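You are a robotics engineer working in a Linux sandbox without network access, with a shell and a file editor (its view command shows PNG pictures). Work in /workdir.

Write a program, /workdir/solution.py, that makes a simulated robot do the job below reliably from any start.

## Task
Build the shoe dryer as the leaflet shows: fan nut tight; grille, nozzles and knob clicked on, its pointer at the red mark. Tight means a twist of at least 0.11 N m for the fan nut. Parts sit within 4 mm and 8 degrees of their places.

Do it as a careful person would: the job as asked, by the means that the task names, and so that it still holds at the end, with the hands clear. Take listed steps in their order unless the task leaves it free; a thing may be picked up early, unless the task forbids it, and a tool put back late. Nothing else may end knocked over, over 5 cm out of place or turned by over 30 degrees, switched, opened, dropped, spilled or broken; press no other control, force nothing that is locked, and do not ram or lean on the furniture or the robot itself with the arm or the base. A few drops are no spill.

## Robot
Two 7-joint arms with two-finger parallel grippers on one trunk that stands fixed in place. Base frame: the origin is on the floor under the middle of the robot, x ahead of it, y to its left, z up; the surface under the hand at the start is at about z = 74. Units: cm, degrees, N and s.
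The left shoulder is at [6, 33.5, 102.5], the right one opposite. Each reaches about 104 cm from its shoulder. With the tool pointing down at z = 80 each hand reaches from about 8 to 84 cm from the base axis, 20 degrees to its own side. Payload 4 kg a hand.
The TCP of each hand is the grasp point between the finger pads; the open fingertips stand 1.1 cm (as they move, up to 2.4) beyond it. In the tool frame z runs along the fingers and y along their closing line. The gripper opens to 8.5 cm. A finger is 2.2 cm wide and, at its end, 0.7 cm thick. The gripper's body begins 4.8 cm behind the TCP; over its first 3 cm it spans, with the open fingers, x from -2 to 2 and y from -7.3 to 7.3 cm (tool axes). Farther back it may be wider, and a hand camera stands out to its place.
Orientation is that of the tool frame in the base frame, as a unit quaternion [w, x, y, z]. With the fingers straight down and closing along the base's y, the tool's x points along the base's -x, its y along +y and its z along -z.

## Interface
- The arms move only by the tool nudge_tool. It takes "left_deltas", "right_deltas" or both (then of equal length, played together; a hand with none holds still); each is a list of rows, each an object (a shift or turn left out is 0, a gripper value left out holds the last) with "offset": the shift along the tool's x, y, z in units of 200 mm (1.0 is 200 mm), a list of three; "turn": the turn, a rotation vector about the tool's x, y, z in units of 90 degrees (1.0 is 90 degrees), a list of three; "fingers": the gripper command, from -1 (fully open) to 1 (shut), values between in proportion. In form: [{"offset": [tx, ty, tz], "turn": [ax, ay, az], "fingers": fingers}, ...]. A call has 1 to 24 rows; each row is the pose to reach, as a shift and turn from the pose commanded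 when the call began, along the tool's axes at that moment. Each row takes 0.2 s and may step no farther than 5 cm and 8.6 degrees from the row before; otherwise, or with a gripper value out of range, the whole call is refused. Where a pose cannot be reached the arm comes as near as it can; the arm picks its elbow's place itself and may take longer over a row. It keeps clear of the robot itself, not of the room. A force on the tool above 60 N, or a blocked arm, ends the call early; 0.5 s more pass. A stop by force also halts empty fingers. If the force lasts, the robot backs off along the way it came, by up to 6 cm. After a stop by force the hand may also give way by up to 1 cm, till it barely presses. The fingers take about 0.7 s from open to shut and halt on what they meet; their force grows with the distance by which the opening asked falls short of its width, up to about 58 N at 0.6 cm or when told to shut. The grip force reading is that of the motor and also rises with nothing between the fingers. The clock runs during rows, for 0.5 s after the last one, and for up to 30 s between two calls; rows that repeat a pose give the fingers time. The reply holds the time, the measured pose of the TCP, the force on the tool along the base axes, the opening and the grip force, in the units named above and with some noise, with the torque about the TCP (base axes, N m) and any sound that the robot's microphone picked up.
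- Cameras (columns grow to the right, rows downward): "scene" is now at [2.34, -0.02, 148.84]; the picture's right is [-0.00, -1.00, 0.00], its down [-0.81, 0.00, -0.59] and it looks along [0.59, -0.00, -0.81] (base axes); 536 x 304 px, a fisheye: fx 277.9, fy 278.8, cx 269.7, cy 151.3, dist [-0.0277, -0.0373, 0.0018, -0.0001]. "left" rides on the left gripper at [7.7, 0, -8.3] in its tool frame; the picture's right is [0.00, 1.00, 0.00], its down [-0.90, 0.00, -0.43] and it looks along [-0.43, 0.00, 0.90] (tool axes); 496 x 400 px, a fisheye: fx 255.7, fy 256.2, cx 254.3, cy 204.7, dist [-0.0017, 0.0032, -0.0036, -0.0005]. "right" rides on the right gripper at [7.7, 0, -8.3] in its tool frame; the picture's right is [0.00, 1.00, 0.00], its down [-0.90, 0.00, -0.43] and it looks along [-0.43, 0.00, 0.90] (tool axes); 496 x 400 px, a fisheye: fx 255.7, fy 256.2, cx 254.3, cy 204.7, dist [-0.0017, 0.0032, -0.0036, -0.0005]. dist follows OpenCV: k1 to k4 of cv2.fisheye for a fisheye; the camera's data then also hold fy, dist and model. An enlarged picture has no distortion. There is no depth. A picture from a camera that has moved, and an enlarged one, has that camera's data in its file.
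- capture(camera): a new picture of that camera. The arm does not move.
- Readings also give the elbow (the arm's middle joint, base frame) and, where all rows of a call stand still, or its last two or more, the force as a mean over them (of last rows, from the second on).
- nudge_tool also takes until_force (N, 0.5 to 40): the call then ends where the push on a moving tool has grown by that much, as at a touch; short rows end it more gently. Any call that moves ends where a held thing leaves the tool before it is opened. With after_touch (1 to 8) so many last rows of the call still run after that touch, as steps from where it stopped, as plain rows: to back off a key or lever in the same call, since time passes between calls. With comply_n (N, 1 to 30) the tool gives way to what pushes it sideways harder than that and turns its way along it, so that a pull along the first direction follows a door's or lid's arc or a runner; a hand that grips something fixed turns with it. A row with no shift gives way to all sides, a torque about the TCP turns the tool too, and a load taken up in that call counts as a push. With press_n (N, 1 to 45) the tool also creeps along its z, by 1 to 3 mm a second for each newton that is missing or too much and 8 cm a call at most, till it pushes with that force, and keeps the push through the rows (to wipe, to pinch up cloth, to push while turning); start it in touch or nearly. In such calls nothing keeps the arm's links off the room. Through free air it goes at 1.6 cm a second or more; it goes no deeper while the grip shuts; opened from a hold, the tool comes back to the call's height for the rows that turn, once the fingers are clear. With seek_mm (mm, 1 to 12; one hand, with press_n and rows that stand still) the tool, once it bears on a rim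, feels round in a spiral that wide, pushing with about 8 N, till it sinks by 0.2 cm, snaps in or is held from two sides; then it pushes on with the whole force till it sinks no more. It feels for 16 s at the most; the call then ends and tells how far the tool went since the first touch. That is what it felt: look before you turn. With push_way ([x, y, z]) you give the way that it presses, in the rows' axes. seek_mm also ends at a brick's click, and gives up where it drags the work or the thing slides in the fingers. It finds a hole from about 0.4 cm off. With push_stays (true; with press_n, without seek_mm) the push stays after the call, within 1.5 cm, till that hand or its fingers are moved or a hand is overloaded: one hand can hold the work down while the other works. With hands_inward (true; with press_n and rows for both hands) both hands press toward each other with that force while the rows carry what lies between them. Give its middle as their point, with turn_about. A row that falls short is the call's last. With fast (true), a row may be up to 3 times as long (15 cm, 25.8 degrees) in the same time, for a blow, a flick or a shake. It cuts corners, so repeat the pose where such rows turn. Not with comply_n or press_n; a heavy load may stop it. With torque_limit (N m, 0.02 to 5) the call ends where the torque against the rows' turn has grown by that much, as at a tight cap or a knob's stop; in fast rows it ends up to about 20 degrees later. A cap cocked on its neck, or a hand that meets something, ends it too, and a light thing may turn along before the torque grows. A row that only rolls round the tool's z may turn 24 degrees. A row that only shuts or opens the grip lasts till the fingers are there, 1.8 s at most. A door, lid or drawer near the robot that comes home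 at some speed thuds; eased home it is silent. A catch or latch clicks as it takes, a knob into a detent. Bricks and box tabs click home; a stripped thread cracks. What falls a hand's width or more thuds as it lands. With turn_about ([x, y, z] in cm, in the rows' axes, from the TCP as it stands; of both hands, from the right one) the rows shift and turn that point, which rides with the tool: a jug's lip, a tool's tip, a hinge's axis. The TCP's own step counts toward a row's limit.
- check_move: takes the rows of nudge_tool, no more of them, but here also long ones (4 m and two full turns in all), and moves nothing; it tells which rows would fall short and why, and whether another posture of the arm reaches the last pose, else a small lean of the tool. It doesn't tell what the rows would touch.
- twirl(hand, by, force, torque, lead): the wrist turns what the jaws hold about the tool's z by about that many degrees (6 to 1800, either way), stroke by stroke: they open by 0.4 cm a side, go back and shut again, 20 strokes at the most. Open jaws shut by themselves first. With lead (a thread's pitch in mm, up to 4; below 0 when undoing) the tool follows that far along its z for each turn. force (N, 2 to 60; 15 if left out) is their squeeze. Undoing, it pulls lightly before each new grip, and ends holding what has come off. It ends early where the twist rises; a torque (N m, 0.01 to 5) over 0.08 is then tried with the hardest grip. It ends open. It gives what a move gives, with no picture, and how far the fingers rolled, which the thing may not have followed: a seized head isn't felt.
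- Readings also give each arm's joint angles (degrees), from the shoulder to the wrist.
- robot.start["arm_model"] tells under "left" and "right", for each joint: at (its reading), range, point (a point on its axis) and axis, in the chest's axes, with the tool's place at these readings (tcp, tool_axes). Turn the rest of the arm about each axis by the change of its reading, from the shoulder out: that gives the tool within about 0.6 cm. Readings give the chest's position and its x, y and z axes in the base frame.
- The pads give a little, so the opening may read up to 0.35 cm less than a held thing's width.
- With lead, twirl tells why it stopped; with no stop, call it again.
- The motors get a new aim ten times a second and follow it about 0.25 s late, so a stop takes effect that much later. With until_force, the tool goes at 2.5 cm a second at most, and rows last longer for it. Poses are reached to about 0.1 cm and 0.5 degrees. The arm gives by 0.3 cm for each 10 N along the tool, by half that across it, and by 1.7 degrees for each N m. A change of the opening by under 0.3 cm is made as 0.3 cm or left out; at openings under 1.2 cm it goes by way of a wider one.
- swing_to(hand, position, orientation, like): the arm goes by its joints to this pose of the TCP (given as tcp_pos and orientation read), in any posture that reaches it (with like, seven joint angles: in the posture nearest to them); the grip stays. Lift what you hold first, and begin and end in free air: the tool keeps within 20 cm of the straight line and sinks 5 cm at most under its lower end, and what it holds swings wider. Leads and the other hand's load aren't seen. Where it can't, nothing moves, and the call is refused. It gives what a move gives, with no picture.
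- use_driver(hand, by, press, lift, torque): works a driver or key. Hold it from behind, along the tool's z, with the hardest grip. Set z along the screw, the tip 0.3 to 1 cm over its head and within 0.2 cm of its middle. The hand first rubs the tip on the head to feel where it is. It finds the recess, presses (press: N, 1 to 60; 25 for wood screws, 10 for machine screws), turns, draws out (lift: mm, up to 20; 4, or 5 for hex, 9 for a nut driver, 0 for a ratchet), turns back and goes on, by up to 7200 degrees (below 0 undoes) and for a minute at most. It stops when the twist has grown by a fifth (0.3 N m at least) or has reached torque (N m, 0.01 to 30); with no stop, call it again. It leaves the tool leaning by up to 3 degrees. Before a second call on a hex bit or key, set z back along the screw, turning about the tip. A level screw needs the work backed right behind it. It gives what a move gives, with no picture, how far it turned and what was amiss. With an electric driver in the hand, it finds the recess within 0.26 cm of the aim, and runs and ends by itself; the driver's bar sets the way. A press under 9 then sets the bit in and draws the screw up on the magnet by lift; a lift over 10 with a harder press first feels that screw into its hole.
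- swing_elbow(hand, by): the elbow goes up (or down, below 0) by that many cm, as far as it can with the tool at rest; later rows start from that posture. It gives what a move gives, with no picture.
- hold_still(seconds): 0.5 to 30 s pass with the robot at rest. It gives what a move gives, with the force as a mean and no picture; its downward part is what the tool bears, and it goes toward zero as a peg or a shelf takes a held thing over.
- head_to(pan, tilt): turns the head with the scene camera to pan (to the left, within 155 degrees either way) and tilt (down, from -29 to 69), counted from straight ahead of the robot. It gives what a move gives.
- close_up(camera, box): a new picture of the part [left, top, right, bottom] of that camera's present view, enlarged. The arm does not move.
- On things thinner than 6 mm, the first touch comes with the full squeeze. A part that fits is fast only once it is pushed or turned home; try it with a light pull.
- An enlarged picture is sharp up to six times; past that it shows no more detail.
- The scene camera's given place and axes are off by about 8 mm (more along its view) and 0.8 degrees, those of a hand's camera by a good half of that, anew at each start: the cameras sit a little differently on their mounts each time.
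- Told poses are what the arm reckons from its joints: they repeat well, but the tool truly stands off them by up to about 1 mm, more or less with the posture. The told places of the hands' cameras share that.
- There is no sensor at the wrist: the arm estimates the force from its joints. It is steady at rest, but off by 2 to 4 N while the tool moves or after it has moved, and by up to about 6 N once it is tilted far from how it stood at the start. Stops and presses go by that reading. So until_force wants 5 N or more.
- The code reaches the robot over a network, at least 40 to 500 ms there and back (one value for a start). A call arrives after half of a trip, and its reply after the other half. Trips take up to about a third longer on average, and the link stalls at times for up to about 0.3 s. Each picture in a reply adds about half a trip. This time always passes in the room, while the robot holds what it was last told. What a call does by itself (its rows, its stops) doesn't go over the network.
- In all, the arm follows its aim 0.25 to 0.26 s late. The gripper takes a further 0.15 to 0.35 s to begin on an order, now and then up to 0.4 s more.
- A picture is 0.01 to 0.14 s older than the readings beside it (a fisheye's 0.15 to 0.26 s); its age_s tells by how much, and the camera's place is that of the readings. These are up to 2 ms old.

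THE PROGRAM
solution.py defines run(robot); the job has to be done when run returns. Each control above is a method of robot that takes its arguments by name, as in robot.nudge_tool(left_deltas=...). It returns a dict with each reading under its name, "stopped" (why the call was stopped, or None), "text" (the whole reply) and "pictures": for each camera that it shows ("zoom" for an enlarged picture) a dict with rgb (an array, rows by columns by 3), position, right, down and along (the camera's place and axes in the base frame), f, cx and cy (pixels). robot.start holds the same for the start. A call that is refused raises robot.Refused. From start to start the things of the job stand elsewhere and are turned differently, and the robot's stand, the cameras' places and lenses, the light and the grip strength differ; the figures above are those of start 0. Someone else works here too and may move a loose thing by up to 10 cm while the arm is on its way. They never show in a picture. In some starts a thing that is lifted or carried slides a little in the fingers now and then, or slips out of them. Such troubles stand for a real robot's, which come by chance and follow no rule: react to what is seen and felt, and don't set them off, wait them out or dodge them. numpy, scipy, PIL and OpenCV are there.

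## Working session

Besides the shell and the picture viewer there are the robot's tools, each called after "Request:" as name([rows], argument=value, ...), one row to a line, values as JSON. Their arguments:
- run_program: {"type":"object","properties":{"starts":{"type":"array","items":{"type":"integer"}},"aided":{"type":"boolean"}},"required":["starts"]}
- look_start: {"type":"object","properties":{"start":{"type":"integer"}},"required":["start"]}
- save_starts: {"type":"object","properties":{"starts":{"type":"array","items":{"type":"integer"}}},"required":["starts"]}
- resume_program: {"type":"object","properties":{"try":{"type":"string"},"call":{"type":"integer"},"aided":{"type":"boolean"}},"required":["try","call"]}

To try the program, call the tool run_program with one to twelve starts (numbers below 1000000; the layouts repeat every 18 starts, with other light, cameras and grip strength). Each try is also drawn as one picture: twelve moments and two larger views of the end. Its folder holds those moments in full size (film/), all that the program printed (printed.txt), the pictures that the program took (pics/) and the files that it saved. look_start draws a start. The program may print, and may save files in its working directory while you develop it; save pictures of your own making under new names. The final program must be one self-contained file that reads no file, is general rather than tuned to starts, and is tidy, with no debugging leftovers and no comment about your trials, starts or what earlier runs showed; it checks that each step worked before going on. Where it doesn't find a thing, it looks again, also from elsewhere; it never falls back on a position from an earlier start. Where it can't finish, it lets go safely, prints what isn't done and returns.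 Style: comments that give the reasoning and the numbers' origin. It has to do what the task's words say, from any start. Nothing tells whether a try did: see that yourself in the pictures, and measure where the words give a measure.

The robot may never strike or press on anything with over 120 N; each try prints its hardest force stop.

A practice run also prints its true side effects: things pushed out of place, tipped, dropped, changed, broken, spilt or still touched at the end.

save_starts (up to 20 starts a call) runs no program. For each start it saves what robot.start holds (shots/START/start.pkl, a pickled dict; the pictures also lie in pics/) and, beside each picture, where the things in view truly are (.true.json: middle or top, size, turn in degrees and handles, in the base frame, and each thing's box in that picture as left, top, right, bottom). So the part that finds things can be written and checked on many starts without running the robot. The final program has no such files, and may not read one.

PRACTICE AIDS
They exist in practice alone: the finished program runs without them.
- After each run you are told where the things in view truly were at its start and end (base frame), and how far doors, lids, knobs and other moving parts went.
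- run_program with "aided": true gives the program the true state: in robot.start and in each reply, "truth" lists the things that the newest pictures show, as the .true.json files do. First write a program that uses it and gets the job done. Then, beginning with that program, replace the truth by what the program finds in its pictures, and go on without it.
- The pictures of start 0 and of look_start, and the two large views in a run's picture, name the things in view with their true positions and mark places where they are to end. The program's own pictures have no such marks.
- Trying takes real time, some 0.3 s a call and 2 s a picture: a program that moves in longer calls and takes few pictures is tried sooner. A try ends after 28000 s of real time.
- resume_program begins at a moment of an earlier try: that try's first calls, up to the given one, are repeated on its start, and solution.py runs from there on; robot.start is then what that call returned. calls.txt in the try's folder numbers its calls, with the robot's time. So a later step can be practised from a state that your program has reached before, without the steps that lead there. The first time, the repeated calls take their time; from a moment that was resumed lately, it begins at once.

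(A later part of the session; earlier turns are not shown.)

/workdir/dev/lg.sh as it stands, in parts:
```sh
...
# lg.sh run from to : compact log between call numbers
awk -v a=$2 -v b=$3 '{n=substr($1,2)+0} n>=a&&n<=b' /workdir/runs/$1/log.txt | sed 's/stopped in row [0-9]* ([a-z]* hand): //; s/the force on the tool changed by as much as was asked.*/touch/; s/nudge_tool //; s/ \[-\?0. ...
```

Request:
run_program(starts=[1001,1002,1003,1004,1005,1006,1007,1008], aided=true)

```text
start 1001: the program ran to its end; ended at 2303 s after 790 calls; force stops 0; side effects: none; picture: runs/019_start1001/film.png
truly, at the start (base frame, cm): fan wheel middle [57.2, -29.2, 76.3], turned -115.0 degrees; dust filter middle [42.7, -47.3, 75.9], turned -95.0 degrees; scent cartridge middle [46.0, -40.0, 77.4], turned 1.0 degrees; lint strainer middle [47.5, 14.0, 75.6], turned -90.0 degrees; long air pipe middle [67.5, 35.0, 81.9], turned -90.0 degrees; lint strainer middle [47.5, 21.0, 75.6], turned -90.0 degrees; long air pipe middle [67.5, 21.0, 81.9], turned -90.0 degrees; lint strainer middle [47.5, 28.0, 75.6], turned -90.0 degrees; short air pipe middle [67.5, 14.0, 79.4], turned -90.0 degrees; lint strainer middle [47.5, 35.0, 75.6], turned -90.0 degrees; short air pipe middle [67.5, 28.0, 79.4], turned -90.0 degrees; fan nut middle [42.7, -33.0, 75.5], turned -168.0 degrees; fan grille middle [66.6, -41.8, 76.7], turned -172.0 degrees; timer knob middle [52.8, -39.3, 75.9], turned 133.0 degrees; blue shoe nozzle middle [57.0, 14.0, 78.0], turned -90.0 degrees; blue shoe nozzle middle [57.0, 29.0, 78.0], turned -90.0 degrees
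truly, at the end (base frame, cm): fan wheel middle [59.1, -6.9, 78.2], turned -109.0 degrees; dust filter middle [42.7, -47.3, 75.9], turned -95.0 degrees; scent cartridge middle [46.0, -40.0, 77.4], turned 1.0 degrees; lint strainer middle [47.5, 14.0, 75.6], turned -90.0 degrees; long air pipe middle [67.5, 35.0, 81.9], turned -90.0 degrees; lint strainer middle [47.5, 21.0, 75.6], turned -90.0 degrees; long air pipe middle [67.5, 21.0, 81.9], turned -90.0 degrees; lint strainer middle [47.5, 28.0, 75.6], turned -90.0 degrees; short air pipe middle [67.5, 14.0, 79.4], turned -90.0 degrees; lint strainer middle [47.5, 35.0, 75.6], turned -90.0 degrees; short air pipe middle [67.5, 28.0, 79.4], turned -90.0 degrees; fan nut middle [51.0, -17.7, 79.0], turned -121.0 degrees; fan grille middle [66.6, -41.8, 76.7], turned -172.0 degrees; timer knob middle [52.8, -39.3, 75.9], turned 133.0 degrees; blue shoe nozzle middle [57.0, 14.0, 78.0], turned -90.0 degrees; blue shoe nozzle middle [57.0, 29.0, 78.0], turned -90.0 degrees
Trouble: injected drop.
Trouble: injected drop.
Trouble: no fan nut is to be seen.
Trouble: no fan nut is to be seen.
Trouble: no fan nut is to be seen.
Trouble: no fan nut is to be seen.
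Trouble: no fan nut is to be seen.
f,rows,**o)
  File "solution.py", line 850, in nudge
    reply = self.call("nudge_tool", **{f"{self.side}_deltas": rows}, **options)
  File "solution.py", line 772, in call
    reply = getattr(self.robot, control)(**arguments)
  File "solution.py", line 1699, in f
    if _S['clock']>_CAP: raise RuntimeError('time cap')
                         ^^^^^^^^^^^^^^^^^^^^^^^^^^^^^^
RuntimeError: time cap

start 1002: the program ran to its end; ended at 2301 s after 799 calls; force stops 0; side effects: none; picture: runs/019_start1002/film.png
truly, at the start (base frame, cm): fan wheel middle [55.3, -26.0, 76.3], turned 33.0 degrees; dust filter middle [27.8, -25.4, 75.9], turned 54.0 degrees; scent cartridge middle [36.0, -34.9, 77.4], turned 14.0 degrees; lint strainer middle [37.5, 19.0, 75.6], turned -90.0 degrees; long air pipe middle [54.1, 42.6, 81.9], turned 58.0 degrees; lint strainer middle [61.0, 42.5, 75.6], turned 117.0 degrees; long air pipe middle [57.5, 26.0, 81.9], turned -90.0 degrees; lint strainer middle [37.5, 33.0, 75.6], turned -90.0 degrees; short air pipe middle [57.5, 19.0, 79.4], turned -90.0 degrees; lint strainer middle [39.8, 42.1, 75.6], turned -99.0 degrees; short air pipe middle [57.5, 33.0, 79.4], turned -90.0 degrees; fan nut middle [37.8, -41.0, 75.5], turned -145.0 degrees; fan grille middle [55.5, -39.5, 76.7], turned -90.0 degrees; timer knob middle [46.4, -46.2, 75.9], turned 174.0 degrees; blue shoe nozzle middle [47.0, 19.0, 78.0], turned -90.0 degrees; blue shoe nozzle middle [47.0, 34.0, 78.0], turned -90.0 degrees
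truly, at the end (base frame, cm): fan wheel middle [55.3, -26.0, 76.3], turned 33.0 degrees; dust filter middle [49.1, -2.0, 82.0], turned 89.0 degrees; scent cartridge middle [58.7, -1.9, 80.4], turned -174.0 degrees; lint strainer middle [47.8, 12.3, 81.1], turned -4.0 degrees; long air pipe middle [54.1, 42.6, 81.9], turned 58.0 degrees; lint strainer middle [61.0, 42.5, 75.6], turned 117.0 degrees; long air pipe middle [57.5, 26.0, 81.9], turned -90.0 degrees; lint strainer middle [37.5, 33.0, 75.6], turned -90.0 degrees; short air pipe middle [57.5, 19.0, 79.4], turned -90.0 degrees; lint strainer middle [39.8, 42.1, 75.6], turned -99.0 degrees; short air pipe middle [57.5, 33.0, 79.4], turned -90.0 degrees; fan nut middle [37.8, -41.0, 75.5], turned -145.0 degrees; fan grille middle [49.1, -2.0, 83.6], turned -58.0 degrees; timer knob middle [65.3, -36.6, 75.0], turned 15.0 degrees; blue shoe nozzle middle [47.0, 19.0, 78.0], turned -90.0 degrees; blue shoe nozzle middle [47.0, 34.0, 78.0], turned -90.0 degrees
Trouble: the fingers did not get the grille.
Trouble: injected drop.
Trouble: injected drop.
Trouble: a part slipped out of the fingers.
Trouble: no knob is to be seen.
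Trouble: no knob is to be seen.
Trouble: no knob is to be seen.
Trouble: no knob is to be seen.
Trouble: injected drop.
Trouble: injected drop.
Trouble: the strainer is not as it was seen.
Trouble: the strainer is not as it was seen.
Trouble: the strainer is not as it was seen.
Trouble: the strainer is not as it was seen.
rs": 1 - opening / 4.25}] * 2})
           ~~~~~~~~~^^^^^^^^^^^^^^^^^^^^^^^^^^^^^^^^^^^^^^^^^^^^^^^^^^^^^^^^^^^^^^^^^^^^^^^^^^^^^^^^
  File "solution.py", line 772, in call
    reply = getattr(self.robot, control)(**arguments)
  File "solution.py", line 1699, in f
    if _S['clock']>_CAP: raise RuntimeError('time cap')
                         ^^^^^^^^^^^^^^^^^^^^^^^^^^^^^^
RuntimeError: time cap

start 1003: the program ran to its end; ended at 2304 s after 838 calls; force stops 0; side effects: none; picture: runs/019_start1003/film.png
truly, at the start (base frame, cm): fan wheel middle [57.0, -19.4, 76.3], turned 95.0 degrees; dust filter middle [28.0, -27.6, 75.9], turned -114.0 degrees; scent cartridge middle [31.1, -16.0, 77.4], turned -27.0 degrees; lint strainer middle [37.5, 24.0, 75.6], turned -90.0 degrees; long air pipe middle [53.6, 46.4, 81.9], turned 81.0 degrees; lint strainer middle [37.5, 31.0, 75.6], turned -90.0 degrees; long air pipe middle [57.5, 31.0, 81.9], turned -90.0 degrees; lint strainer middle [37.5, 38.0, 75.6], turned -90.0 degrees; short air pipe middle [57.5, 24.0, 79.4], turned -90.0 degrees; lint strainer middle [37.3, 46.9, 75.6], turned -1.0 degrees; short air pipe middle [68.0, 47.0, 75.8], turned -87.0 degrees; fan nut middle [37.5, -37.8, 75.5], turned -80.0 degrees; fan grille middle [54.1, -37.6, 76.7], turned 68.0 degrees; timer knob middle [37.4, -31.9, 75.9], turned -82.0 degrees; blue shoe nozzle middle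 [47.0, 24.0, 78.0], turned -90.0 degrees; blue shoe nozzle middle [47.0, 39.0, 78.0], turned -90.0 degrees
truly, at the end (base frame, cm): fan wheel middle [57.0, -19.4, 76.3], turned 95.0 degrees; dust filter middle [49.1, 3.0, 82.0], turned -70.0 degrees; scent cartridge middle [58.8, 3.1, 80.4], turned -90.0 degrees; lint strainer middle [50.0, 6.4, 85.3], turned -8.0 degrees; long air pipe middle [53.6, 46.4, 81.9], turned 81.0 degrees; lint strainer middle [57.6, -7.7, 78.6], turned -132.0 degrees; long air pipe middle [57.5, 31.0, 81.9], turned -90.0 degrees; lint strainer middle [57.6, 13.8, 78.6], turned -90.0 degrees; short air pipe middle [57.5, 24.0, 79.4], turned -90.0 degrees; lint strainer middle [37.5, 19.0, 75.6], turned 83.0 degrees; short air pipe middle [68.0, 47.0, 75.8], turned -87.0 degrees; fan nut middle [37.5, -37.8, 75.5], turned -80.0 degrees; fan grille middle [49.1, 3.0, 83.6], turned 113.0 degrees; timer knob middle [39.3, 3.0, 81.5], turned -92.0 degrees; blue shoe nozzle middle [46.6, 23.9, 78.0], turned -90.0 degrees; blue shoe nozzle middle [47.0, 39.0, 78.0], turned -90.0 degrees
Trouble: injected drop.
Trouble: injected drop.
Trouble: the knob is not as it was seen.
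Trouble: injected drop.
Trouble: injected drop.
Trouble: injected drop.
Trouble: the strainer is not as it was seen.
Trouble: injected drop.
f,rows,**o)
  File "solution.py", line 850, in nudge
    reply = self.call("nudge_tool", **{f"{self.side}_deltas": rows}, **options)
  File "solution.py", line 772, in call
    reply = getattr(self.robot, control)(**arguments)
  File "solution.py", line 1699, in f
    if _S['clock']>_CAP: raise RuntimeError('time cap')
                         ^^^^^^^^^^^^^^^^^^^^^^^^^^^^^^
RuntimeError: time cap

start 1004: the program ran to its end; ended at 2301 s after 1005 calls; force stops 0; side effects: none; picture: runs/019_start1004/film.png
truly, at the start (base frame, cm): fan wheel middle [56.5, -25.5, 76.3], turned -90.0 degrees; dust filter middle [33.4, -38.9, 75.9], turned -40.0 degrees; scent cartridge middle [48.6, -23.9, 77.4], turned 130.0 degrees; lint strainer middle [37.5, 19.0, 75.6], turned -90.0 degrees; long air pipe middle [62.6, 42.4, 81.9], turned 1.0 degrees; lint strainer middle [37.5, 26.0, 75.6], turned -90.0 degrees; long air pipe middle [57.5, 26.0, 81.9], turned -90.0 degrees; lint strainer middle [37.5, 33.0, 75.6], turned -90.0 degrees; short air pipe middle [57.5, 19.0, 79.4], turned -90.0 degrees; lint strainer middle [37.5, 40.0, 75.6], turned -90.0 degrees; short air pipe middle [53.9, 42.6, 79.4], turned -166.0 degrees; fan nut middle [35.2, -21.0, 75.5], turned 11.0 degrees; fan grille middle [56.3, -40.2, 76.7], turned -105.0 degrees; timer knob middle [41.9, -28.0, 75.9], turned -102.0 degrees; blue shoe nozzle middle [47.0, 19.0, 78.0], turned -90.0 degrees; blue shoe nozzle middle [47.0, 34.0, 78.0], turned -90.0 degrees
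truly, at the end (base frame, cm): fan wheel middle [56.5, -25.5, 76.3], turned -90.0 degrees; dust filter middle [49.1, -1.9, 82.1], turned 10.0 degrees; scent cartridge middle [58.7, -2.0, 80.4], turned 6.0 degrees; lint strainer middle [57.6, 8.8, 78.6], turned 19.0 degrees; long air pipe middle [62.6, 42.5, 81.9], turned 1.0 degrees; lint strainer middle [57.6, -12.7, 78.6], turned -105.0 degrees; long air pipe middle [57.5, 26.0, 81.9], turned -90.0 degrees; lint strainer middle [28.9, 5.2, 75.6], turned 18.0 degrees; short air pipe middle [57.5, 19.0, 79.4], turned -90.0 degrees; lint strainer middle [34.7, 63.5, 74.6], turned -13.0 degrees; short air pipe middle [53.9, 42.6, 79.4], turned -166.0 degrees; fan nut middle [35.2, -21.0, 75.5], turned 11.0 degrees; fan grille middle [49.1, -2.0, 83.6], turned -59.0 degrees; timer knob middle [39.3, -2.0, 81.5], turned -89.0 degrees; blue shoe nozzle middle [30.0, 1.5, 78.0], turned -60.0 degrees; blue shoe nozzle middle [40.0, 17.9, 78.0], turned 133.0 degrees
Trouble: injected drop.
Trouble: injected drop.
Trouble: injected drop.
Trouble: injected drop.
Trouble: a part slipped out of the fingers.
Trouble: the strainer is not as it was seen.
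Trouble: a part slipped out of the fingers.
Trouble: the fingers met something beside the blue nozzle.
Trouble: injected drop.
Trouble: injected drop.
Trouble: injected drop.
Trouble: injected drop.
Trouble: the strainer is not as it was seen.
Trouble: a part slipped out of the fingers.
f,rows,**o)
  File "solution.py", line 850, in nudge
    reply = self.call("nudge_tool", **{f"{self.side}_deltas": rows}, **options)
  File "solution.py", line 772, in call
    reply = getattr(self.robot, control)(**arguments)
  File "solution.py", line 1699, in f
    if _S['clock']>_CAP: raise RuntimeError('time cap')
                         ^^^^^^^^^^^^^^^^^^^^^^^^^^^^^^
RuntimeError: time cap

start 1005: the program ran to its end; ended at 2302 s after 803 calls; force stops 0; side effects: none; picture: runs/019_start1005/film.png
truly, at the start (base frame, cm): fan wheel middle [50.0, -24.0, 76.3], turned -81.0 degrees; dust filter middle [28.4, -34.7, 75.9], turned 158.0 degrees; scent cartridge middle [38.7, -36.3, 77.4], turned -70.0 degrees; lint strainer middle [37.5, 19.0, 75.6], turned -90.0 degrees; long air pipe middle [57.5, 40.0, 81.9], turned -90.0 degrees; lint strainer middle [37.5, 26.0, 75.6], turned -90.0 degrees; long air pipe middle [57.5, 26.0, 81.9], turned -90.0 degrees; lint strainer middle [37.5, 33.0, 75.6], turned -90.0 degrees; short air pipe middle [57.5, 19.0, 79.4], turned -90.0 degrees; lint strainer middle [37.5, 40.0, 75.6], turned -90.0 degrees; short air pipe middle [57.5, 33.0, 79.4], turned -90.0 degrees; fan nut middle [39.5, -22.0, 75.5], turned -169.0 degrees; fan grille middle [55.5, -39.5, 76.7], turned -90.0 degrees; timer knob middle [39.6, -27.6, 75.9], turned -73.0 degrees; blue shoe nozzle middle [47.0, 19.0, 78.0], turned -90.0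 degrees; blue shoe nozzle middle [47.0, 34.0, 78.0], turned -90.0 degrees
truly, at the end (base frame, cm): fan wheel middle [50.0, -24.0, 76.3], turned -81.0 degrees; dust filter middle [49.0, -2.0, 82.0], turned -157.0 degrees; scent cartridge middle [58.7, -1.9, 80.4], turned 3.0 degrees; lint strainer middle [51.2, 4.2, 82.0], turned -22.0 degrees; long air pipe middle [57.5, 40.0, 81.9], turned -90.0 degrees; lint strainer middle [57.5, -12.8, 78.6], turned -135.0 degrees; long air pipe middle [57.5, 26.0, 81.9], turned -90.0 degrees; lint strainer middle [37.5, 33.0, 75.6], turned -90.0 degrees; short air pipe middle [57.5, 19.0, 79.4], turned -90.0 degrees; lint strainer middle [43.5, 28.9, 75.6], turned -161.0 degrees; short air pipe middle [57.5, 33.0, 79.4], turned -90.0 degrees; fan nut middle [39.5, -22.0, 75.5], turned -169.0 degrees; fan grille middle [49.0, -2.0, 83.6], turned -60.0 degrees; timer knob middle [40.5, -12.8, 82.0], turned -67.0 degrees; blue shoe nozzle middle [47.0, 19.0, 78.0], turned -90.0 degrees; blue shoe nozzle middle [47.0, 34.0, 78.0], turned -90.0 degrees
Trouble: injected drop.
Trouble: no knob is to be seen.
Trouble: no knob is to be seen.
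Trouble: no knob is to be seen.
Trouble: no knob is to be seen.
Trouble: no knob is to be seen.
Trouble: no knob is to be seen.
Trouble: injected drop.
Trouble: injected drop.
Trouble: injected drop.
f,rows,**o)
  File "solution.py", line 850, in nudge
    reply = self.call("nudge_tool", **{f"{self.side}_deltas": rows}, **options)
  File "solution.py", line 772, in call
    reply = getattr(self.robot, control)(**arguments)
  File "solution.py", line 1699, in f
    if _S['clock']>_CAP: raise RuntimeError('time cap')
                         ^^^^^^^^^^^^^^^^^^^^^^^^^^^^^^
RuntimeError: time cap

start 1006: the program ran to its end; ended at 2304 s after 998 calls; force stops 0; side effects: none; picture: runs/019_start1006/film.png
truly, at the start (base frame, cm): fan wheel middle [61.5, -35.5, 76.3], turned -90.0 degrees; dust filter middle [47.9, -39.6, 75.9], turned 77.0 degrees; scent cartridge middle [34.9, -37.8, 77.4], turned -122.0 degrees; lint strainer middle [42.5, 9.0, 75.6], turned -90.0 degrees; long air pipe middle [62.5, 30.0, 81.9], turned -90.0 degrees; lint strainer middle [42.5, 16.0, 75.6], turned -90.0 degrees; long air pipe middle [62.5, 16.0, 81.9], turned -90.0 degrees; lint strainer middle [42.5, 23.0, 75.6], turned -90.0 degrees; short air pipe middle [62.5, 9.0, 79.4], turned -90.0 degrees; lint strainer middle [38.1, 31.1, 75.6], turned -113.0 degrees; short air pipe middle [62.5, 23.0, 79.4], turned -90.0 degrees; fan nut middle [34.4, -46.8, 75.5], turned -45.0 degrees; fan grille middle [60.5, -49.5, 76.7], turned -90.0 degrees; timer knob middle [47.4, -56.4, 75.9], turned -116.0 degrees; blue shoe nozzle middle [52.0, 9.0, 78.0], turned -90.0 degrees; blue shoe nozzle middle [52.0, 24.0, 78.0], turned -90.0 degrees
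truly, at the end (base frame, cm): fan wheel middle [61.5, -35.5, 76.2], turned -90.0 degrees; dust filter middle [49.0, -12.6, 82.0], turned 157.0 degrees; scent cartridge middle [57.7, -8.5, 80.4], turned -66.0 degrees; lint strainer middle [61.1, -18.9, 78.6], turned -103.0 degrees; long air pipe middle [62.5, 30.0, 81.8], turned -90.0 degrees; lint strainer middle [48.0, 6.3, 75.6], turned -100.0 degrees; long air pipe middle [62.5, 16.0, 81.8], turned -90.0 degrees; lint strainer middle [64.4, -55.2, 75.6], turned -45.0 degrees; short air pipe middle [62.5, 9.0, 79.3], turned -90.0 degrees; lint strainer middle [52.2, 0.7, 78.6], turned -137.0 degrees; short air pipe middle [62.5, 23.0, 79.3], turned -90.0 degrees; fan nut middle [34.4, -46.8, 75.5], turned -45.0 degrees; fan grille middle [48.9, -12.6, 83.5], turned -21.0 degrees; timer knob middle [39.9, -16.6, 81.4], turned -109.0 degrees; blue shoe nozzle middle [52.0, 9.0, 77.9], turned -90.0 degrees; blue shoe nozzle middle [52.0, 24.0, 77.9], turned -90.0 degrees
Trouble: injected drop.
Trouble: injected drop.
Trouble: the knob is not home.
Trouble: a part slipped out of the fingers.
Trouble: the dryer is not where it was seen.
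Trouble: a part slipped out of the fingers.
Trouble: a part slipped out of the fingers.
Trouble: injected drop.
Trouble: injected drop.
Trouble: injected drop.
Trouble: injected drop.
Trouble: injected drop.
Trouble: the strainer is not as it was seen.
Trouble: a part slipped out of the fingers.
Trouble: injected drop.
Trouble: the strainer is not as it was seen.
Trouble: the strainer is not as it was seen.
f,rows,**o)
  File "solution.py", line 850, in nudge
    reply = self.call("nudge_tool", **{f"{self.side}_deltas": rows}, **options)
  File "solution.py", line 772, in call
    reply = getattr(self.robot, control)(**arguments)
  File "solution.py", line 1699, in f
    if _S['clock']>_CAP: raise RuntimeError('time cap')
                         ^^^^^^^^^^^^^^^^^^^^^^^^^^^^^^
RuntimeError: time cap

start 1007: the program ran to its end; ended at 2302 s after 1008 calls; force stops 0; side effects: none; picture: runs/019_start1007/film.png
truly, at the start (base frame, cm): fan wheel middle [61.5, -20.5, 76.3], turned -90.0 degrees; dust filter middle [49.5, -21.0, 75.9], turned -90.0 degrees; scent cartridge middle [44.1, -33.6, 77.4], turned -64.0 degrees; lint strainer middle [42.5, 24.0, 75.6], turned -90.0 degrees; long air pipe middle [62.5, 45.0, 81.9], turned -90.0 degrees; lint strainer middle [42.5, 31.0, 75.6], turned -90.0 degrees; long air pipe middle [62.5, 31.0, 81.9], turned -90.0 degrees; lint strainer middle [42.5, 38.0, 75.6], turned -90.0 degrees; short air pipe middle [62.5, 24.0, 79.4], turned -90.0 degrees; lint strainer middle [42.5, 45.0, 75.6], turned -90.0 degrees; short air pipe middle [62.5, 38.0, 79.4], turned -90.0 degrees; fan nut middle [40.1, -27.4, 75.5], turned 104.0 degrees; fan grille middle [62.7, -36.5, 76.7], turned 85.0 degrees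; timer knob middle [52.1, -38.6, 75.9], turned -160.0 degrees; blue shoe nozzle middle [52.0, 24.0, 78.0], turned -90.0 degrees; blue shoe nozzle middle [52.0, 39.0, 78.0], turned -90.0 degrees
truly, at the end (base frame, cm): fan wheel middle [61.7, -20.6, 76.3], turned -89.0 degrees; dust filter middle [54.2, 3.0, 82.0], turned -70.0 degrees; scent cartridge middle [63.8, 3.1, 80.4], turned 90.0 degrees; lint strainer middle [47.4, 21.1, 75.6], turned 107.0 degrees; long air pipe middle [62.5, 45.0, 81.9], turned -90.0 degrees; lint strainer middle [62.6, -7.8, 78.6], turned -76.0 degrees; long air pipe middle [62.5, 31.0, 81.9], turned -90.0 degrees; lint strainer middle [62.6, 13.8, 78.6], turned 172.0 degrees; short air pipe middle [62.5, 24.0, 79.4], turned -90.0 degrees; lint strainer middle [49.7, 10.2, 81.1], turned -164.0 degrees; short air pipe middle [62.5, 38.0, 79.4], turned -90.0 degrees; fan nut middle [40.1, -27.4, 75.5], turned 104.0 degrees; fan grille middle [54.1, 3.0, 83.6], turned 109.0 degrees; timer knob middle [44.3, 3.0, 81.5], turned -91.0 degrees; blue shoe nozzle middle [52.0, 24.0, 78.0], turned -90.0 degrees; blue shoe nozzle middle [52.0, 39.0, 78.0], turned -90.0 degrees
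Trouble: injected drop.
Trouble: the knob is not home.
Trouble: injected drop.
Trouble: a part slipped out of the fingers.
Trouble: injected drop.
Trouble: injected drop.
Trouble: injected drop.
Trouble: injected drop.
Trouble: the strainer is not as it was seen.
Trouble: the strainer is not as it was seen.
Trouble: the strainer is not as it was seen.
Trouble: injected drop.
Trouble: the strainer is not as it was seen.
Trouble: the strainer is not as it was seen.
Trouble: the strainer is not as it was seen.
Trouble: the strainer is not as it was seen.
f,rows,**o)
  File "solution.py", line 850, in nudge
    reply = self.call("nudge_tool", **{f"{self.side}_deltas": rows}, **options)
  File "solution.py", line 772, in call
    reply = getattr(self.robot, control)(**arguments)
  File "solution.py", line 1699, in f
    if _S['clock']>_CAP: raise RuntimeError('time cap')
                         ^^^^^^^^^^^^^^^^^^^^^^^^^^^^^^
RuntimeError: time cap

start 1008: the program ran to its end; ended at 2305 s after 941 calls; force stops 0; side effects: none; picture: runs/019_start1008/film.png
truly, at the start (base frame, cm): fan wheel middle [65.2, -33.7, 76.3], turned -180.0 degrees; dust filter middle [54.5, -31.0, 75.9], turned -90.0 degrees; scent cartridge middle [41.8, -28.1, 77.4], turned 73.0 degrees; lint strainer middle [47.5, 14.0, 75.6], turned -90.0 degrees; long air pipe middle [67.5, 35.0, 81.9], turned -90.0 degrees; lint strainer middle [47.5, 21.0, 75.6], turned -90.0 degrees; long air pipe middle [67.5, 21.0, 81.9], turned -90.0 degrees; lint strainer middle [47.5, 28.0, 75.6], turned -90.0 degrees; short air pipe middle [67.5, 14.0, 79.4], turned -90.0 degrees; lint strainer middle [47.5, 35.0, 75.6], turned -90.0 degrees; short air pipe middle [67.5,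 28.0, 79.4], turned -90.0 degrees; fan nut middle [37.8, -40.0, 75.5], turned -140.0 degrees; fan grille middle [64.5, -46.7, 76.7], turned -111.0 degrees; timer knob middle [46.8, -44.6, 75.9], turned 7.0 degrees; blue shoe nozzle middle [57.0, 14.0, 78.0], turned -90.0 degrees; blue shoe nozzle middle [57.0, 29.0, 78.0], turned -90.0 degrees
truly, at the end (base frame, cm): fan wheel middle [65.2, -33.7, 76.3], turned -180.0 degrees; dust filter middle [59.1, -7.0, 82.0], turned -65.0 degrees; scent cartridge middle [68.8, -6.9, 80.4], turned -90.0 degrees; lint strainer middle [67.6, 3.8, 78.6], turned 164.0 degrees; long air pipe middle [67.5, 35.0, 81.9], turned -90.0 degrees; lint strainer middle [45.5, 3.7, 76.4], turned -90.0 degrees; long air pipe middle [45.7, 32.1, 81.9], turned -75.0 degrees; lint strainer middle [67.6, -17.7, 78.6], turned -120.0 degrees; short air pipe middle [67.5, 14.0, 79.4], turned -90.0 degrees; lint strainer middle [66.1, 19.3, 75.9], turned 17.0 degrees; short air pipe middle [67.5, 28.0, 79.4], turned -90.0 degrees; fan nut middle [37.8, -40.0, 75.5], turned -140.0 degrees; fan grille middle [59.1, -7.0, 83.6], turned -66.0 degrees; timer knob middle [49.3, -7.0, 81.5], turned -89.0 degrees; blue shoe nozzle middle [57.2, 14.1, 78.0], turned -91.0 degrees; blue shoe nozzle middle [57.0, 29.0, 78.0], turned -90.0 degrees
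Trouble: injected drop.
Trouble: injected drop.
Trouble: injected drop.
Trouble: injected drop.
Trouble: injected drop.
Trouble: a part slipped out of the fingers.
Trouble: a part slipped out of the fingers.
Trouble: injected drop.
Trouble: the fingers did not get the strainer.
Trouble: a part slipped out of the fingers.
Trouble: the left arm was held up.
Trouble: injected drop.
Trouble: injected drop.
Trouble: injected drop.
Trouble: injected drop.
Trouble: the strainer is not as it was seen.
f,rows,**o)
  File "solution.py", line 850, in nudge
    reply = self.call("nudge_tool", **{f"{self.side}_deltas": rows}, **options)
  File "solution.py", line 772, in call
    reply = getattr(self.robot, control)(**arguments)
  File "solution.py", line 1699, in f
    if _S['clock']>_CAP: raise RuntimeError('time cap')
                         ^^^^^^^^^^^^^^^^^^^^^^^^^^^^^^
RuntimeError: time cap
```

```bash
cd /workdir && cat > dev/sum.sh <<'EOF'
#!/bin/bash
# sum.sh run [from to]: the story of a run
awk -v a=${2:-0} -v b=${3:-99999} '{n=substr($1,2)+0} n>=a&&n<=b' /workdir/runs/$1/log.txt | grep -E "DROP|RESULT|TROUBLE|examined|plan |fit pick|survey:" | grep -v injected | sed "s/TROUBLE Trouble/T:/; s/\['advance.*//; s/ shown.*err/ err/; s/dryer \[.*odd/odd/; s/merit //; s/, /,/g" | awk '/examined/{split($0,x,"score "); if (x[2]+0<0.45) {f++; next}} /plan /{p=$0;sub(/^[^ ]* [^ ]* */,"",p);next} /fit pick/{print $1,p,"|",$(NF-5),$(NF-4),$(NF-3),$(NF-2),$(NF-1),$NF;next} {if(f){printf "(%d false) ",f;f=0} print}' | cut -c1-${4:-170}
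EOF
chmod +x dev/sum.sh; for s in 1001 1002 1003; do echo "=== $s"; dev/sum.sh 019_start$s; done
```

```text
=== 1001
[51 137s]  examined [55.0,36.7,77.6] score 0.69 tilt 92 
[51 137s] survey: missing [] odd [('orange nozzle',[55.0,36.7,77.6],92,'')]
[55 plan right tilt 0 -0.6 from [57.3,-29.2,74.9] ptilt 0 to [59.0,-7.0,76.8] | wheel score 0.87 err[0.03,-0.01,0.01] truetilt 0
[55 plan right tilt 0 -0.6 from [57.3,-29.2,74.9] ptilt 0 to [59.0,-7.0,76.8] | wheel score 0.42 err[0.05,-0.01,0.01] truetilt 0
[62 163s] DROP fan wheel ([58.1,-16.6,81.8],0,[80.4,83.2]) HARD
[95 247s]  examined [58.2,-16.6,81.9] score 0.78 tilt 0 err[0.07,0.04,0.07] truetilt 0
[102 263s]  examined [55.0,36.7,77.6] score 0.68 tilt 92 
[102 263s] survey: missing [] odd [('fan wheel',[58.2,-16.6,81.9],0,'err[0.07,0.04,0.07] truetilt 0'),('orange nozzle',[55.0,36.7,77.6],92,'')]
[107 plan right tilt 0 -0.6 from [58.2,-16.5,80.5] ptilt 0 to [59.0,-7.0,76.8] | wheel score 0.82 err[0.08,-0.01,0.08] truetilt 0
[107 plan right tilt 0 -0.6 from [58.2,-16.5,80.5] ptilt 0 to [59.0,-7.0,76.8] | wheel score 0.41 err[0.08,-0.0,0.07] truetilt 0
[122 304s] RESULT 0 fan wheel ok
[125 plan right tilt 0 -1.9 from [42.8,-33.0,74.9] ptilt 0 to [59.0,-7.0,79.6] | nut score 0.86 err[0.01,0.05,0.01] truetilt 0
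[125 plan right tilt 0 -1.9 from [42.8,-33.0,74.9] ptilt 0 to [59.0,-7.0,79.6] | nut score 0.65 err[0.0,0.03,0.01] truetilt 0
[132 326s] DROP fan nut ([51.0,-17.7,79.1],90,[77.7,80.4]) HARD
[166 404s]  examined [55.6,36.7,77.5] score 0.80 tilt 92 
(6 false) [206 514s] survey: missing ['fan nut'] odd [('orange nozzle',[55.6,36.7,77.5],92,'')]
[233 595s]  examined [55.6,36.7,77.5] score 0.66 tilt 92 
(5 false) [268 710s] survey: missing ['fan nut'] odd [('orange nozzle',[55.6,36.7,77.5],92,'')]
[268 710s] T: no fan nut is to be seen 
[304 801s]  examined [55.6,36.7,77.4] score 0.64 tilt 92 
(6 false) [349 942s] survey: missing ['fan nut'] odd [('orange nozzle',[55.6,36.7,77.4],92,'')]
[379 1034s]  examined [55.6,36.7,77.5] score 0.67 tilt 93 
(1 false) [387 1056s] survey: missing ['fan nut'] odd [('orange nozzle',[55.6,36.7,77.5],93,'')]
[387 1056s] T: no fan nut is to be seen 
[422 1179s]  examined [55.6,36.7,77.4] score 0.64 tilt 91 
(6 false) [465 1309s] survey: missing ['fan nut'] odd [('orange nozzle',[55.6,36.7,77.4],91,'')]
[492 1391s]  examined [55.6,36.7,77.4] score 0.66 tilt 91 
(4 false) [520 1487s] survey: missing ['fan nut'] odd [('orange nozzle',[55.6,36.7,77.4],91,'')]
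[520 1487s] T: no fan nut is to be seen 
[554 1578s]  examined [55.6,36.7,77.4] score 0.64 tilt 92 
(6 false) [597 1709s] survey: missing ['fan nut'] odd [('orange nozzle',[55.6,36.7,77.4],92,'')]
[624 1791s]  examined [55.6,36.7,77.5] score 0.66 tilt 92 
(3 false) [645 1844s] survey: missing ['fan nut'] odd [('orange nozzle',[55.6,36.7,77.5],92,'')]
[645 1844s] T: no fan nut is to be seen 
[680 1965s]  examined [55.6,36.7,77.5] score 0.69 tilt 92 
(6 false) [723 2092s] survey: missing ['fan nut'] odd [('orange nozzle',[55.6,36.7,77.5],92,'')]
[749 2171s]  examined [55.6,36.7,77.5] score 0.67 tilt 92 
[757 2192s]  examined [71.7,39.9,75.9] score 0.45 tilt 90 err[20.74,57.6,-3.14] truetilt 90
(3 false) [781 2283s] survey: missing ['fan nut'] odd [('orange nozzle',[55.6,36.7,77.5],92,'')]
[781 2283s] T: no fan nut is to be seen 
=== 1002
[45 95s] survey: missing [] odd []
[49 plan left tilt 0 1.6 from [27.8,-25.4,75.0] ptilt 0 to [49.0,-2.0,81.1] | filter score 0.83 err[0.01,-0.04,0.09] truetilt 0
[49 plan left tilt 0 1.6 from [27.8,-25.4,75.0] ptilt 0 to [49.0,-2.0,81.1] | filter score 0.33 err[0.44,-0.38,0.09] truetilt 0
[64 157s] RESULT 2 filter ok
[68 plan right tilt 0 2.4 from [55.4,-39.5,75.0] ptilt 0 to [49.0,-2.0,81.8] | grille score 0.86 err[-0.06,-0.06,0.1] truetilt 0
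[68 plan right tilt 0 2.4 from [55.4,-39.5,75.0] ptilt 0 to [49.0,-2.0,81.8] | grille score 0.28 err[0.41,-0.5,0.09] truetilt 0
[73 177s] T: the fingers did not get the grille 
[94 212s] survey: missing [] odd []
[97 plan right tilt 0 2.2 from [50.0,-37.9,75.0] ptilt 0 to [49.0,-2.0,81.8] | grille score 0.86 err[-0.07,-0.02,0.1] truetilt 0
[97 plan right tilt 0 2.2 from [50.0,-37.9,75.0] ptilt 0 to [49.0,-2.0,81.8] | grille score 0.27 err[0.39,-0.45,0.09] truetilt 0
[112 251s] RESULT 3 grille ok
[115 plan right tilt 0 0.9 from [46.4,-46.2,75.0] ptilt 0 to [39.2,-2.0,80.6] | 0.82 err[-0.1,0.06,0.09] truetilt 0 dyaw 2
[115 plan right tilt 0 0.9 from [46.4,-46.2,75.0] ptilt 0 to [39.2,-2.0,80.6] | 0.74 err[-0.07,-0.0,0.07] truetilt 0 dyaw -178
[122 273s] DROP knob ([42.7,-23.7,75.9],0,[74.9,77.0]) easy
[125 plan right tilt 0 0.7 from [42.7,-23.7,75.0] ptilt 0 to [39.2,-2.0,80.6] | 0.82 err[-0.12,-0.02,0.09] truetilt 0 dyaw 2
[125 plan right tilt 0 0.7 from [42.7,-23.7,75.0] ptilt 0 to [39.2,-2.0,80.6] | 0.77 err[-0.05,-0.04,0.08] truetilt 0 dyaw -178
[132 292s] DROP knob ([41.7,-21.1,75.9],180,[74.9,76.9]) HARD
[166 362s]  examined [41.6,-21.2,76.0] score 0.75 tilt 179 err[-0.08,-0.05,0.11] truetilt 180 dyaw -2
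[166 362s] survey: missing [] odd [('knob',[41.6,-21.2,76.0],179,'err[-0.08,-0.05,0.11] truetilt 180 dyaw -2')]
[170 plan right tilt 135 -5.3 from [41.6,-21.1,77.0] ptilt 179 to [59.5,-42.0,76.5] | 0.69 err[-0.1,-0.13,0.1] truetilt 180 dyaw -2
[187 413s]  examined [59.5,-41.1,76.5] score 0.66 tilt 85 err[-0.02,0.03,0.1] truetilt 84 dyaw -75
[190 plan right tilt 45 -5.2 from [59.5,-42.1,76.4] ptilt 85 to [54.0,-44.5,75.0] | 0.78 err[-0.04,0.12,0.14] truetilt 84 dyaw -74
[195 430s] T: a part slipped out of the fingers ['set_down','carry','travel','go','follow','_nudge2','nudge']
[195 430s] T: a part slipped out of the fingers 
(1 false) [229 499s] survey: missing ['knob'] odd []
(1 false) [261 617s]  examined [60.7,-2.7,78.7] score 0.48 tilt 94 err[-4.6,33.88,3.74] truetilt 0 dyaw 165
(1 false) [267 660s] survey: missing ['knob'] odd []
[267 660s] T: no knob is to be seen 
(1 false) [301 736s] survey: missing ['knob'] odd [('strainer',[37.6,33.1,75.3],0,'err[0.14,0.05,-0.33] truetilt 0')]
(2 false) [339 902s]  examined [65.2,-36.6,75.2] score 1.09 tilt 0 err[-0.08,0.01,0.2] truetilt 0 dyaw -2
[339 902s] survey: missing ['knob'] odd []
[339 902s] T: no knob is to be seen 
(2 false) [380 999s] survey: missing ['knob'] odd []
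(2 false) [412 1125s] survey: missing ['knob'] odd []
[412 1125s] T: no knob is to be seen 
(1 false) [446 1229s] survey: missing ['knob'] odd [('strainer',[37.5,33.0,75.3],0,'err[0.03,0.0,-0.34] truetilt 0')]
(2 false) [478 1354s] survey: missing ['knob'] odd []
[478 1354s] T: no knob is to be seen 
[479 1388s] RESULT 4 knob FAILED
(2 false) [511 1487s] survey: missing ['knob'] odd [('strainer',[37.6,33.0,75.3],0,'err[0.07,-0.0,-0.31] truetilt 0')]
[514 plan right tilt 0 1.2 from [35.9,-34.9,75.0] ptilt 0 to [58.7,-2.0,77.9] | 0.98 err[-0.07,0.01,0.06] truetilt 0 dyaw -0
[521 1510s] DROP cartridge ([43.0,-28.7,77.4],90,[74.9,79.9]) HARD
[555 1610s]  examined [42.9,-28.7,77.5] score 0.91 tilt 0 err[-0.09,-0.03,0.13] truetilt 90 dyaw 151
(1 false) [561 1626s] survey: missing ['knob'] odd []
[565 plan right tilt 0 1.4 from [42.9,-28.7,75.0] ptilt 0 to [58.7,-2.0,77.9] | 0.98 err[-0.13,0.02,0.07] truetilt 90 dyaw 151
[584 1699s] RESULT 5 cartridge ok
[587 plan right tilt 0 0.1 from [37.3,19.1,75.0] ptilt 0 to [57.4,-12.8,81.5] | strainer score 0.85 err[-0.01,-0.06,0.11] truetilt 0
[587 plan right tilt 0 0.1 from [37.3,19.1,75.0] ptilt 0 to [57.4,-12.8,81.5] | strainer score 0.83 err[-0.01,-0.07,0.1] truetilt 0
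[594 1721s] DROP strainer ([47.8,12.3,81.1],180,[80.4,81.9]) HARD
(2 false) [642 1832s]  examined [47.7,12.3,81.1] score 0.60 tilt 2 err[-0.06,-0.04,-0.04] truetilt 180
[642 1832s] survey: missing [] odd [('strainer',[47.7,12.3,81.1],2,'err[-0.06,-0.04,-0.04] truetilt 180')]
[646 plan right tilt 0 0.1 from [47.7,12.2,80.3] ptilt 2 to [57.5,-12.7,81.5] | strainer score 0.64 err[-0.13,-0.07,-0.02] truetilt 180
[646 plan right tilt 0 0.1 from [47.7,12.2,80.3] ptilt 2 to [57.5,-12.7,81.5] | strainer score 0.76 err[-0.13,-0.07,0.0] truetilt 180
[646 1845s] T: the strainer is not as it was seen 
(3 false) [685 1966s] survey: missing ['knob'] odd []
[688 plan right tilt 0 -0.0 from [65.1,-36.4,75.0] ptilt 0 to [57.6,-12.7,81.5] | strainer score 0.39 err[17.47,-49.11,-5.4] truetilt 180
[688 1974s] T: the strainer is not as it was seen 
[724 2063s]  examined [47.7,12.3,81.0] score 0.60 tilt 2 err[-0.07,-0.05,-0.09] truetilt 180
(1 false) [731 2081s] survey: missing ['knob'] odd [('strainer',[47.7,12.3,81.0],2,'err[-0.07,-0.05,-0.09] truetilt 180')]
[734 plan right tilt 0 0.0 from [47.7,12.2,80.3] ptilt 2 to [57.6,-12.7,81.5] | strainer score 0.64 err[-0.13,-0.07,-0.06] truetilt 180
[734 plan right tilt 0 0.0 from [47.7,12.2,80.3] ptilt 2 to [57.6,-12.7,81.5] | strainer score 0.76 err[-0.12,-0.07,-0.04] truetilt 180
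[734 2116s] T: the strainer is not as it was seen 
[770 2205s]  examined [47.7,12.3,81.1] score 0.59 tilt 1 err[-0.06,-0.04,-0.04] truetilt 180
(2 false) [784 2269s] survey: missing ['knob'] odd [('strainer',[47.7,12.3,81.1],1,'err[-0.06,-0.04,-0.04] truetilt 180')]
[787 plan right tilt 0 0.2 from [47.7,12.3,80.3] ptilt 1 to [57.6,-12.7,81.5] | strainer score 0.64 err[-0.11,-0.1,-0.02] truetilt 180
[787 plan right tilt 0 0.2 from [47.7,12.3,80.3] ptilt 1 to [57.6,-12.7,81.5] | strainer score 0.75 err[-0.1,-0.1,0.0] truetilt 180
[787 2278s] T: the strainer is not as it was seen 
=== 1003
[52 145s]  examined [68.0,47.1,75.7] score 0.65 tilt 86 err[-0.03,0.08,-0.1] truetilt 87
[52 145s] survey: missing [] odd [('short pipe',[68.0,47.1,75.7],86,'err[-0.03,0.08,-0.1] truetilt 87')]
[56 plan left tilt 0 1.5 from [28.1,-27.5,74.9] ptilt 0 to [49.0,3.1,81.1] | filter score 0.86 err[0.06,0.04,0.03] truetilt 0
[56 plan left tilt 0 1.5 from [28.1,-27.5,74.9] ptilt 0 to [49.0,3.1,81.1] | filter score 0.30 err[0.24,-0.19,0.03] truetilt 0
[71 187s] RESULT 2 filter ok
[75 plan right tilt 0 2.4 from [54.2,-37.5,74.9] ptilt 0 to [49.0,3.0,81.8] | grille score 0.86 err[0.02,0.05,0.05] truetilt 0
[75 plan right tilt 0 2.4 from [54.2,-37.5,74.9] ptilt 0 to [49.0,3.0,81.8] | grille score 0.30 err[0.5,-0.45,0.05] truetilt 0
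[108 247s] RESULT 3 grille ok
[111 plan right tilt 0 0.5 from [37.4,-31.7,74.9] ptilt 0 to [39.2,3.1,80.5] | 0.83 err[0.02,0.05,0.04] truetilt 0 dyaw -2
[111 plan right tilt 0 0.5 from [37.4,-31.7,74.9] ptilt 0 to [39.2,3.1,80.5] | 0.77 err[0.07,0.09,0.02] truetilt 0 dyaw 178
[118 268s] DROP knob ([37.6,-30.2,75.9],0,[74.9,77.0]) easy
[121 plan right tilt 0 0.5 from [37.6,-30.2,74.9] ptilt 0 to [39.2,3.1,80.5] | 0.83 err[0.01,0.07,0.04] truetilt 0 dyaw 2
[121 plan right tilt 0 0.5 from [37.6,-30.2,74.9] ptilt 0 to [39.2,3.1,80.5] | 0.77 err[0.08,0.09,0.02] truetilt 0 dyaw -177
[128 287s] DROP knob ([36.5,-27.3,76.4],90,[74.6,78.1]) HARD
[164 366s]  examined [36.6,-27.2,76.5] score 0.71 tilt 90 err[0.06,0.09,0.06] truetilt 90 dyaw 93
[164 366s] survey: missing [] odd [('knob',[36.6,-27.2,76.5],90,'err[0.06,0.09,0.06] truetilt 90 dyaw 93')]
[168 plan right tilt 75 -13.6 from [37.5,-27.6,76.4] ptilt 90 to [60.1,-31.4,74.9] | 0.76 err[0.11,0.04,0.0] truetilt 90 dyaw 93
[183 plan right tilt 0 1.8 from [60.1,-31.4,76.5] ptilt 1 to [39.3,3.1,80.5] | 0.38 err[0.31,-0.47,1.59] truetilt 0 dyaw -6
[183 409s] T: the knob is not as it was seen 
[219 502s]  examined [60.2,-31.5,76.1] score 1.03 tilt 0 err[0.06,0.11,0.15] truetilt 0 dyaw 1
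[228 527s]  examined [68.0,47.1,75.7] score 0.65 tilt 86 err[-0.02,0.08,-0.09] truetilt 87
[228 527s] survey: missing [] odd [('short pipe',[68.0,47.1,75.7],86,'err[-0.02,0.08,-0.09] truetilt 87')]
[233 plan right tilt 0 1.1 from [60.2,-31.5,74.9] ptilt 0 to [39.3,3.1,80.5] | 0.79 err[0.06,0.16,0.05] truetilt 0 dyaw 2
[233 plan right tilt 0 1.1 from [60.2,-31.5,74.9] ptilt 0 to [39.3,3.1,80.5] | 0.72 err[0.09,0.1,0.03] truetilt 0 dyaw -178
[262 590s] RESULT 4 knob ok
[266 plan left tilt 0 1.9 from [31.2,-15.9,74.9] ptilt 0 to [58.7,3.1,77.9] | 0.98 err[0.02,0.06,0.01] truetilt 0 dyaw -0
[273 616s] DROP cartridge ([26.0,-17.1,75.9],103,[74.0,77.8]) HARD
[307 722s]  examined [68.0,47.1,75.7] score 0.63 tilt 86 err[-0.01,0.08,-0.1] truetilt 87
[316 749s]  examined [26.1,-17.0,76.0] score 0.88 tilt 103 err[0.1,0.11,0.09] truetilt 103 dyaw 29
[316 749s] survey: missing [] odd [('short pipe',[68.0,47.1,75.7],86,'err[-0.01,0.08,-0.1] truetilt 87'),('cartridge',[26.1,-17.0,76.0],103,'err[0.1,0.11,0.09] truetilt 1
[322 plan left tilt 105 -2.6 from [28.3,-18.1,76.5] ptilt 103 to [40.8,-25.7,76.0] | 0.86 err[0.02,0.08,0.05] truetilt 103 dyaw 29
[342 817s]  examined [42.1,-27.8,76.1] score 0.89 tilt 91 err[0.1,0.08,0.1] truetilt 90 dyaw 137
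[345 plan right tilt 45 -5.5 from [40.9,-25.6,76.1] ptilt 91 to [58.1,-37.9,74.9] | 0.92 err[0.03,0.18,0.06] truetilt 90 dyaw 138
[360 plan right tilt 0 1.3 from [58.2,-37.9,74.9] ptilt 0 to [58.8,3.1,77.9] | 0.96 err[0.1,0.08,0.01] truetilt 0 dyaw -0
[386 900s] RESULT 5 cartridge ok
[389 plan right tilt 0 -0.4 from [37.6,24.2,74.9] ptilt 0 to [57.5,-7.7,81.5] | strainer score 0.86 err[0.03,0.04,0.07] truetilt 0
[389 plan right tilt 0 -0.4 from [37.6,24.2,74.9] ptilt 0 to [57.5,-7.7,81.5] | strainer score 0.85 err[0.03,0.03,0.07] truetilt 0
[396 922s] DROP strainer ([50.0,6.4,85.3],90,[83.6,87.1]) HARD
[431 1021s]  examined [68.0,47.1,75.7] score 0.66 tilt 86 err[-0.01,0.09,-0.11] truetilt 87
(1 false) [440 1073s] survey: missing ['strainer'] odd [('short pipe',[68.0,47.1,75.7],86,'err[-0.01,0.09,-0.11] truetilt 87')]
[469 1166s]  examined [68.0,47.1,75.7] score 0.63 tilt 86 err[0.0,0.09,-0.11] truetilt 87
[478 1194s]  examined [70.6,-30.1,75.7] score 0.46 tilt 97 err[20.58,-36.47,-9.57] truetilt 90
[487 1249s]  examined [51.7,-0.6,82.6] score 0.45 tilt 86 err[1.75,-7.03,-2.65] truetilt 90
[493 1264s]  examined [53.6,3.5,81.5] score 0.58 tilt 109 err[3.65,-2.95,-3.76] truetilt 90
[493 1264s] survey: missing ['strainer'] odd [('short pipe',[68.0,47.1,75.7],86,'err[0.0,0.09,-0.11] truetilt 87')]
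[497 plan right tilt 10 -1.0 from [37.8,31.1,74.9] ptilt 0 to [57.6,-7.7,81.5] | strainer score 0.90 err[0.03,0.04,0.07] truetilt 0
[497 plan right tilt 10 -1.0 from [37.8,31.1,74.9] ptilt 0 to [57.6,-7.7,81.5] | strainer score 0.88 err[0.03,0.03,0.07] truetilt 0
[509 1302s] RESULT 6 strainer ok
[513 plan left tilt 0 -0.4 from [37.7,46.9,74.9] ptilt 0 to [57.5,13.9,81.5] | strainer score 0.89 err[0.01,0.07,0.04] truetilt 0
[513 plan left tilt 0 -0.4 from [37.7,46.9,74.9] ptilt 0 to [57.5,13.9,81.5] | strainer score 0.89 err[0.0,0.06,0.02] truetilt 0
[520 1327s] DROP strainer None HARD
[554 1421s]  examined [68.0,47.1,75.7] score 0.69 tilt 86 err[0.0,0.09,-0.09] truetilt 87
(1 false) [571 1496s]  examined [70.6,-30.2,74.8] score 0.48 tilt 108 err[13.02,-22.52,-3.77] truetilt 0
(1 false) [579 1519s] survey: missing ['strainer'] odd [('short pipe',[68.0,47.1,75.7],86,'err[0.0,0.09,-0.09] truetilt 87')]
[607 1611s]  examined [68.0,47.1,75.7] score 0.70 tilt 86 err[-0.01,0.11,-0.11] truetilt 87
[616 1640s]  examined [70.6,-30.1,75.7] score 0.46 tilt 97 err[12.96,-22.38,-2.89] truetilt 0
(1 false) [631 1710s]  examined [53.5,1.3,82.2] score 0.53 tilt 70 err[3.51,-5.11,-3.06] truetilt 90
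[631 1710s] survey: missing ['strainer'] odd [('short pipe',[68.0,47.1,75.7],86,'err[-0.01,0.11,-0.11] truetilt 87')]
[634 plan left tilt 0 -0.5 from [37.8,38.1,74.9] ptilt 0 to [57.6,13.9,81.5] | strainer score 0.81 err[0.04,0.06,0.04] truetilt 0
[634 plan left tilt 0 -0.5 from [37.8,38.1,74.9] ptilt 0 to [57.6,13.9,81.5] | strainer score 0.89 err[0.03,0.06,0.02] truetilt 0
[634 1719s] T: the strainer is not as it was seen 
[669 1797s]  examined [37.5,38.1,75.6] score 0.81 tilt 0 err[0.03,0.07,0.04] truetilt 0
[676 1814s]  examined [37.5,38.0,75.6] score 0.81 tilt 0 err[0.01,0.04,0.03] truetilt 0
[683 1861s]  examined [71.8,47.1,76.0] score 0.57 tilt 94 err[21.95,20.8,0.39] truetilt 0
[692 1884s]  examined [70.6,-28.9,76.3] score 0.45 tilt 108 err[12.97,-21.24,-2.33] truetilt 0
(1 false) [699 1904s] survey: missing ['strainer'] odd []
[727 1995s]  examined [68.0,47.1,75.7] score 0.64 tilt 86 err[0.01,0.09,-0.09] truetilt 87
[734 2017s]  examined [37.5,38.0,75.6] score 0.78 tilt 1 err[0.02,0.04,0.04] truetilt 0
(1 false) [749 2059s]  examined [70.5,-29.0,75.6] score 0.52 tilt 96 err[12.9,-21.34,-2.97] truetilt 0
(2 false) [769 2133s]  examined [53.5,3.1,81.2] score 0.74 tilt 68 err[3.47,-3.26,-4.07] truetilt 90
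[769 2133s] survey: missing ['strainer'] odd [('short pipe',[68.0,47.1,75.7],86,'err[0.01,0.09,-0.09] truetilt 87')]
[772 plan left tilt 0 -0.5 from [37.5,38.0,74.9] ptilt 1 to [57.6,13.9,81.5] | strainer score 0.85 err[0.05,0.04,0.07] truetilt 0
[772 plan left tilt 0 -0.5 from [37.5,38.0,74.9] ptilt 1 to [57.6,13.9,81.5] | strainer score 0.87 err[0.05,0.04,0.07] truetilt 0
[783 2165s] RESULT 7 strainer ok
[786 plan left tilt 0 -8.3 from [50.2,26.4,74.9] ptilt 0 to [35.6,41.6,74.9] | strainer score 0.86 err[0.02,0.09,0.05] truetilt 0
[786 plan left tilt 0 -8.3 from [50.2,26.4,74.9] ptilt 0 to [35.6,41.6,74.9] | strainer score 0.86 err[0.02,0.09,0.06] truetilt 0
[799 plan left tilt 0 -0.5 from [35.7,41.6,74.9] ptilt 0 to [40.5,-7.6,81.5] | strainer score 0.89 err[0.0,0.01,0.04] truetilt 0
[799 plan left tilt 0 -0.5 from [35.7,41.6,74.9] ptilt 0 to [40.5,-7.6,81.5] | strainer score 0.89 err[-0.0,0.01,0.03] truetilt 0
[806 2213s] DROP strainer None HARD
```

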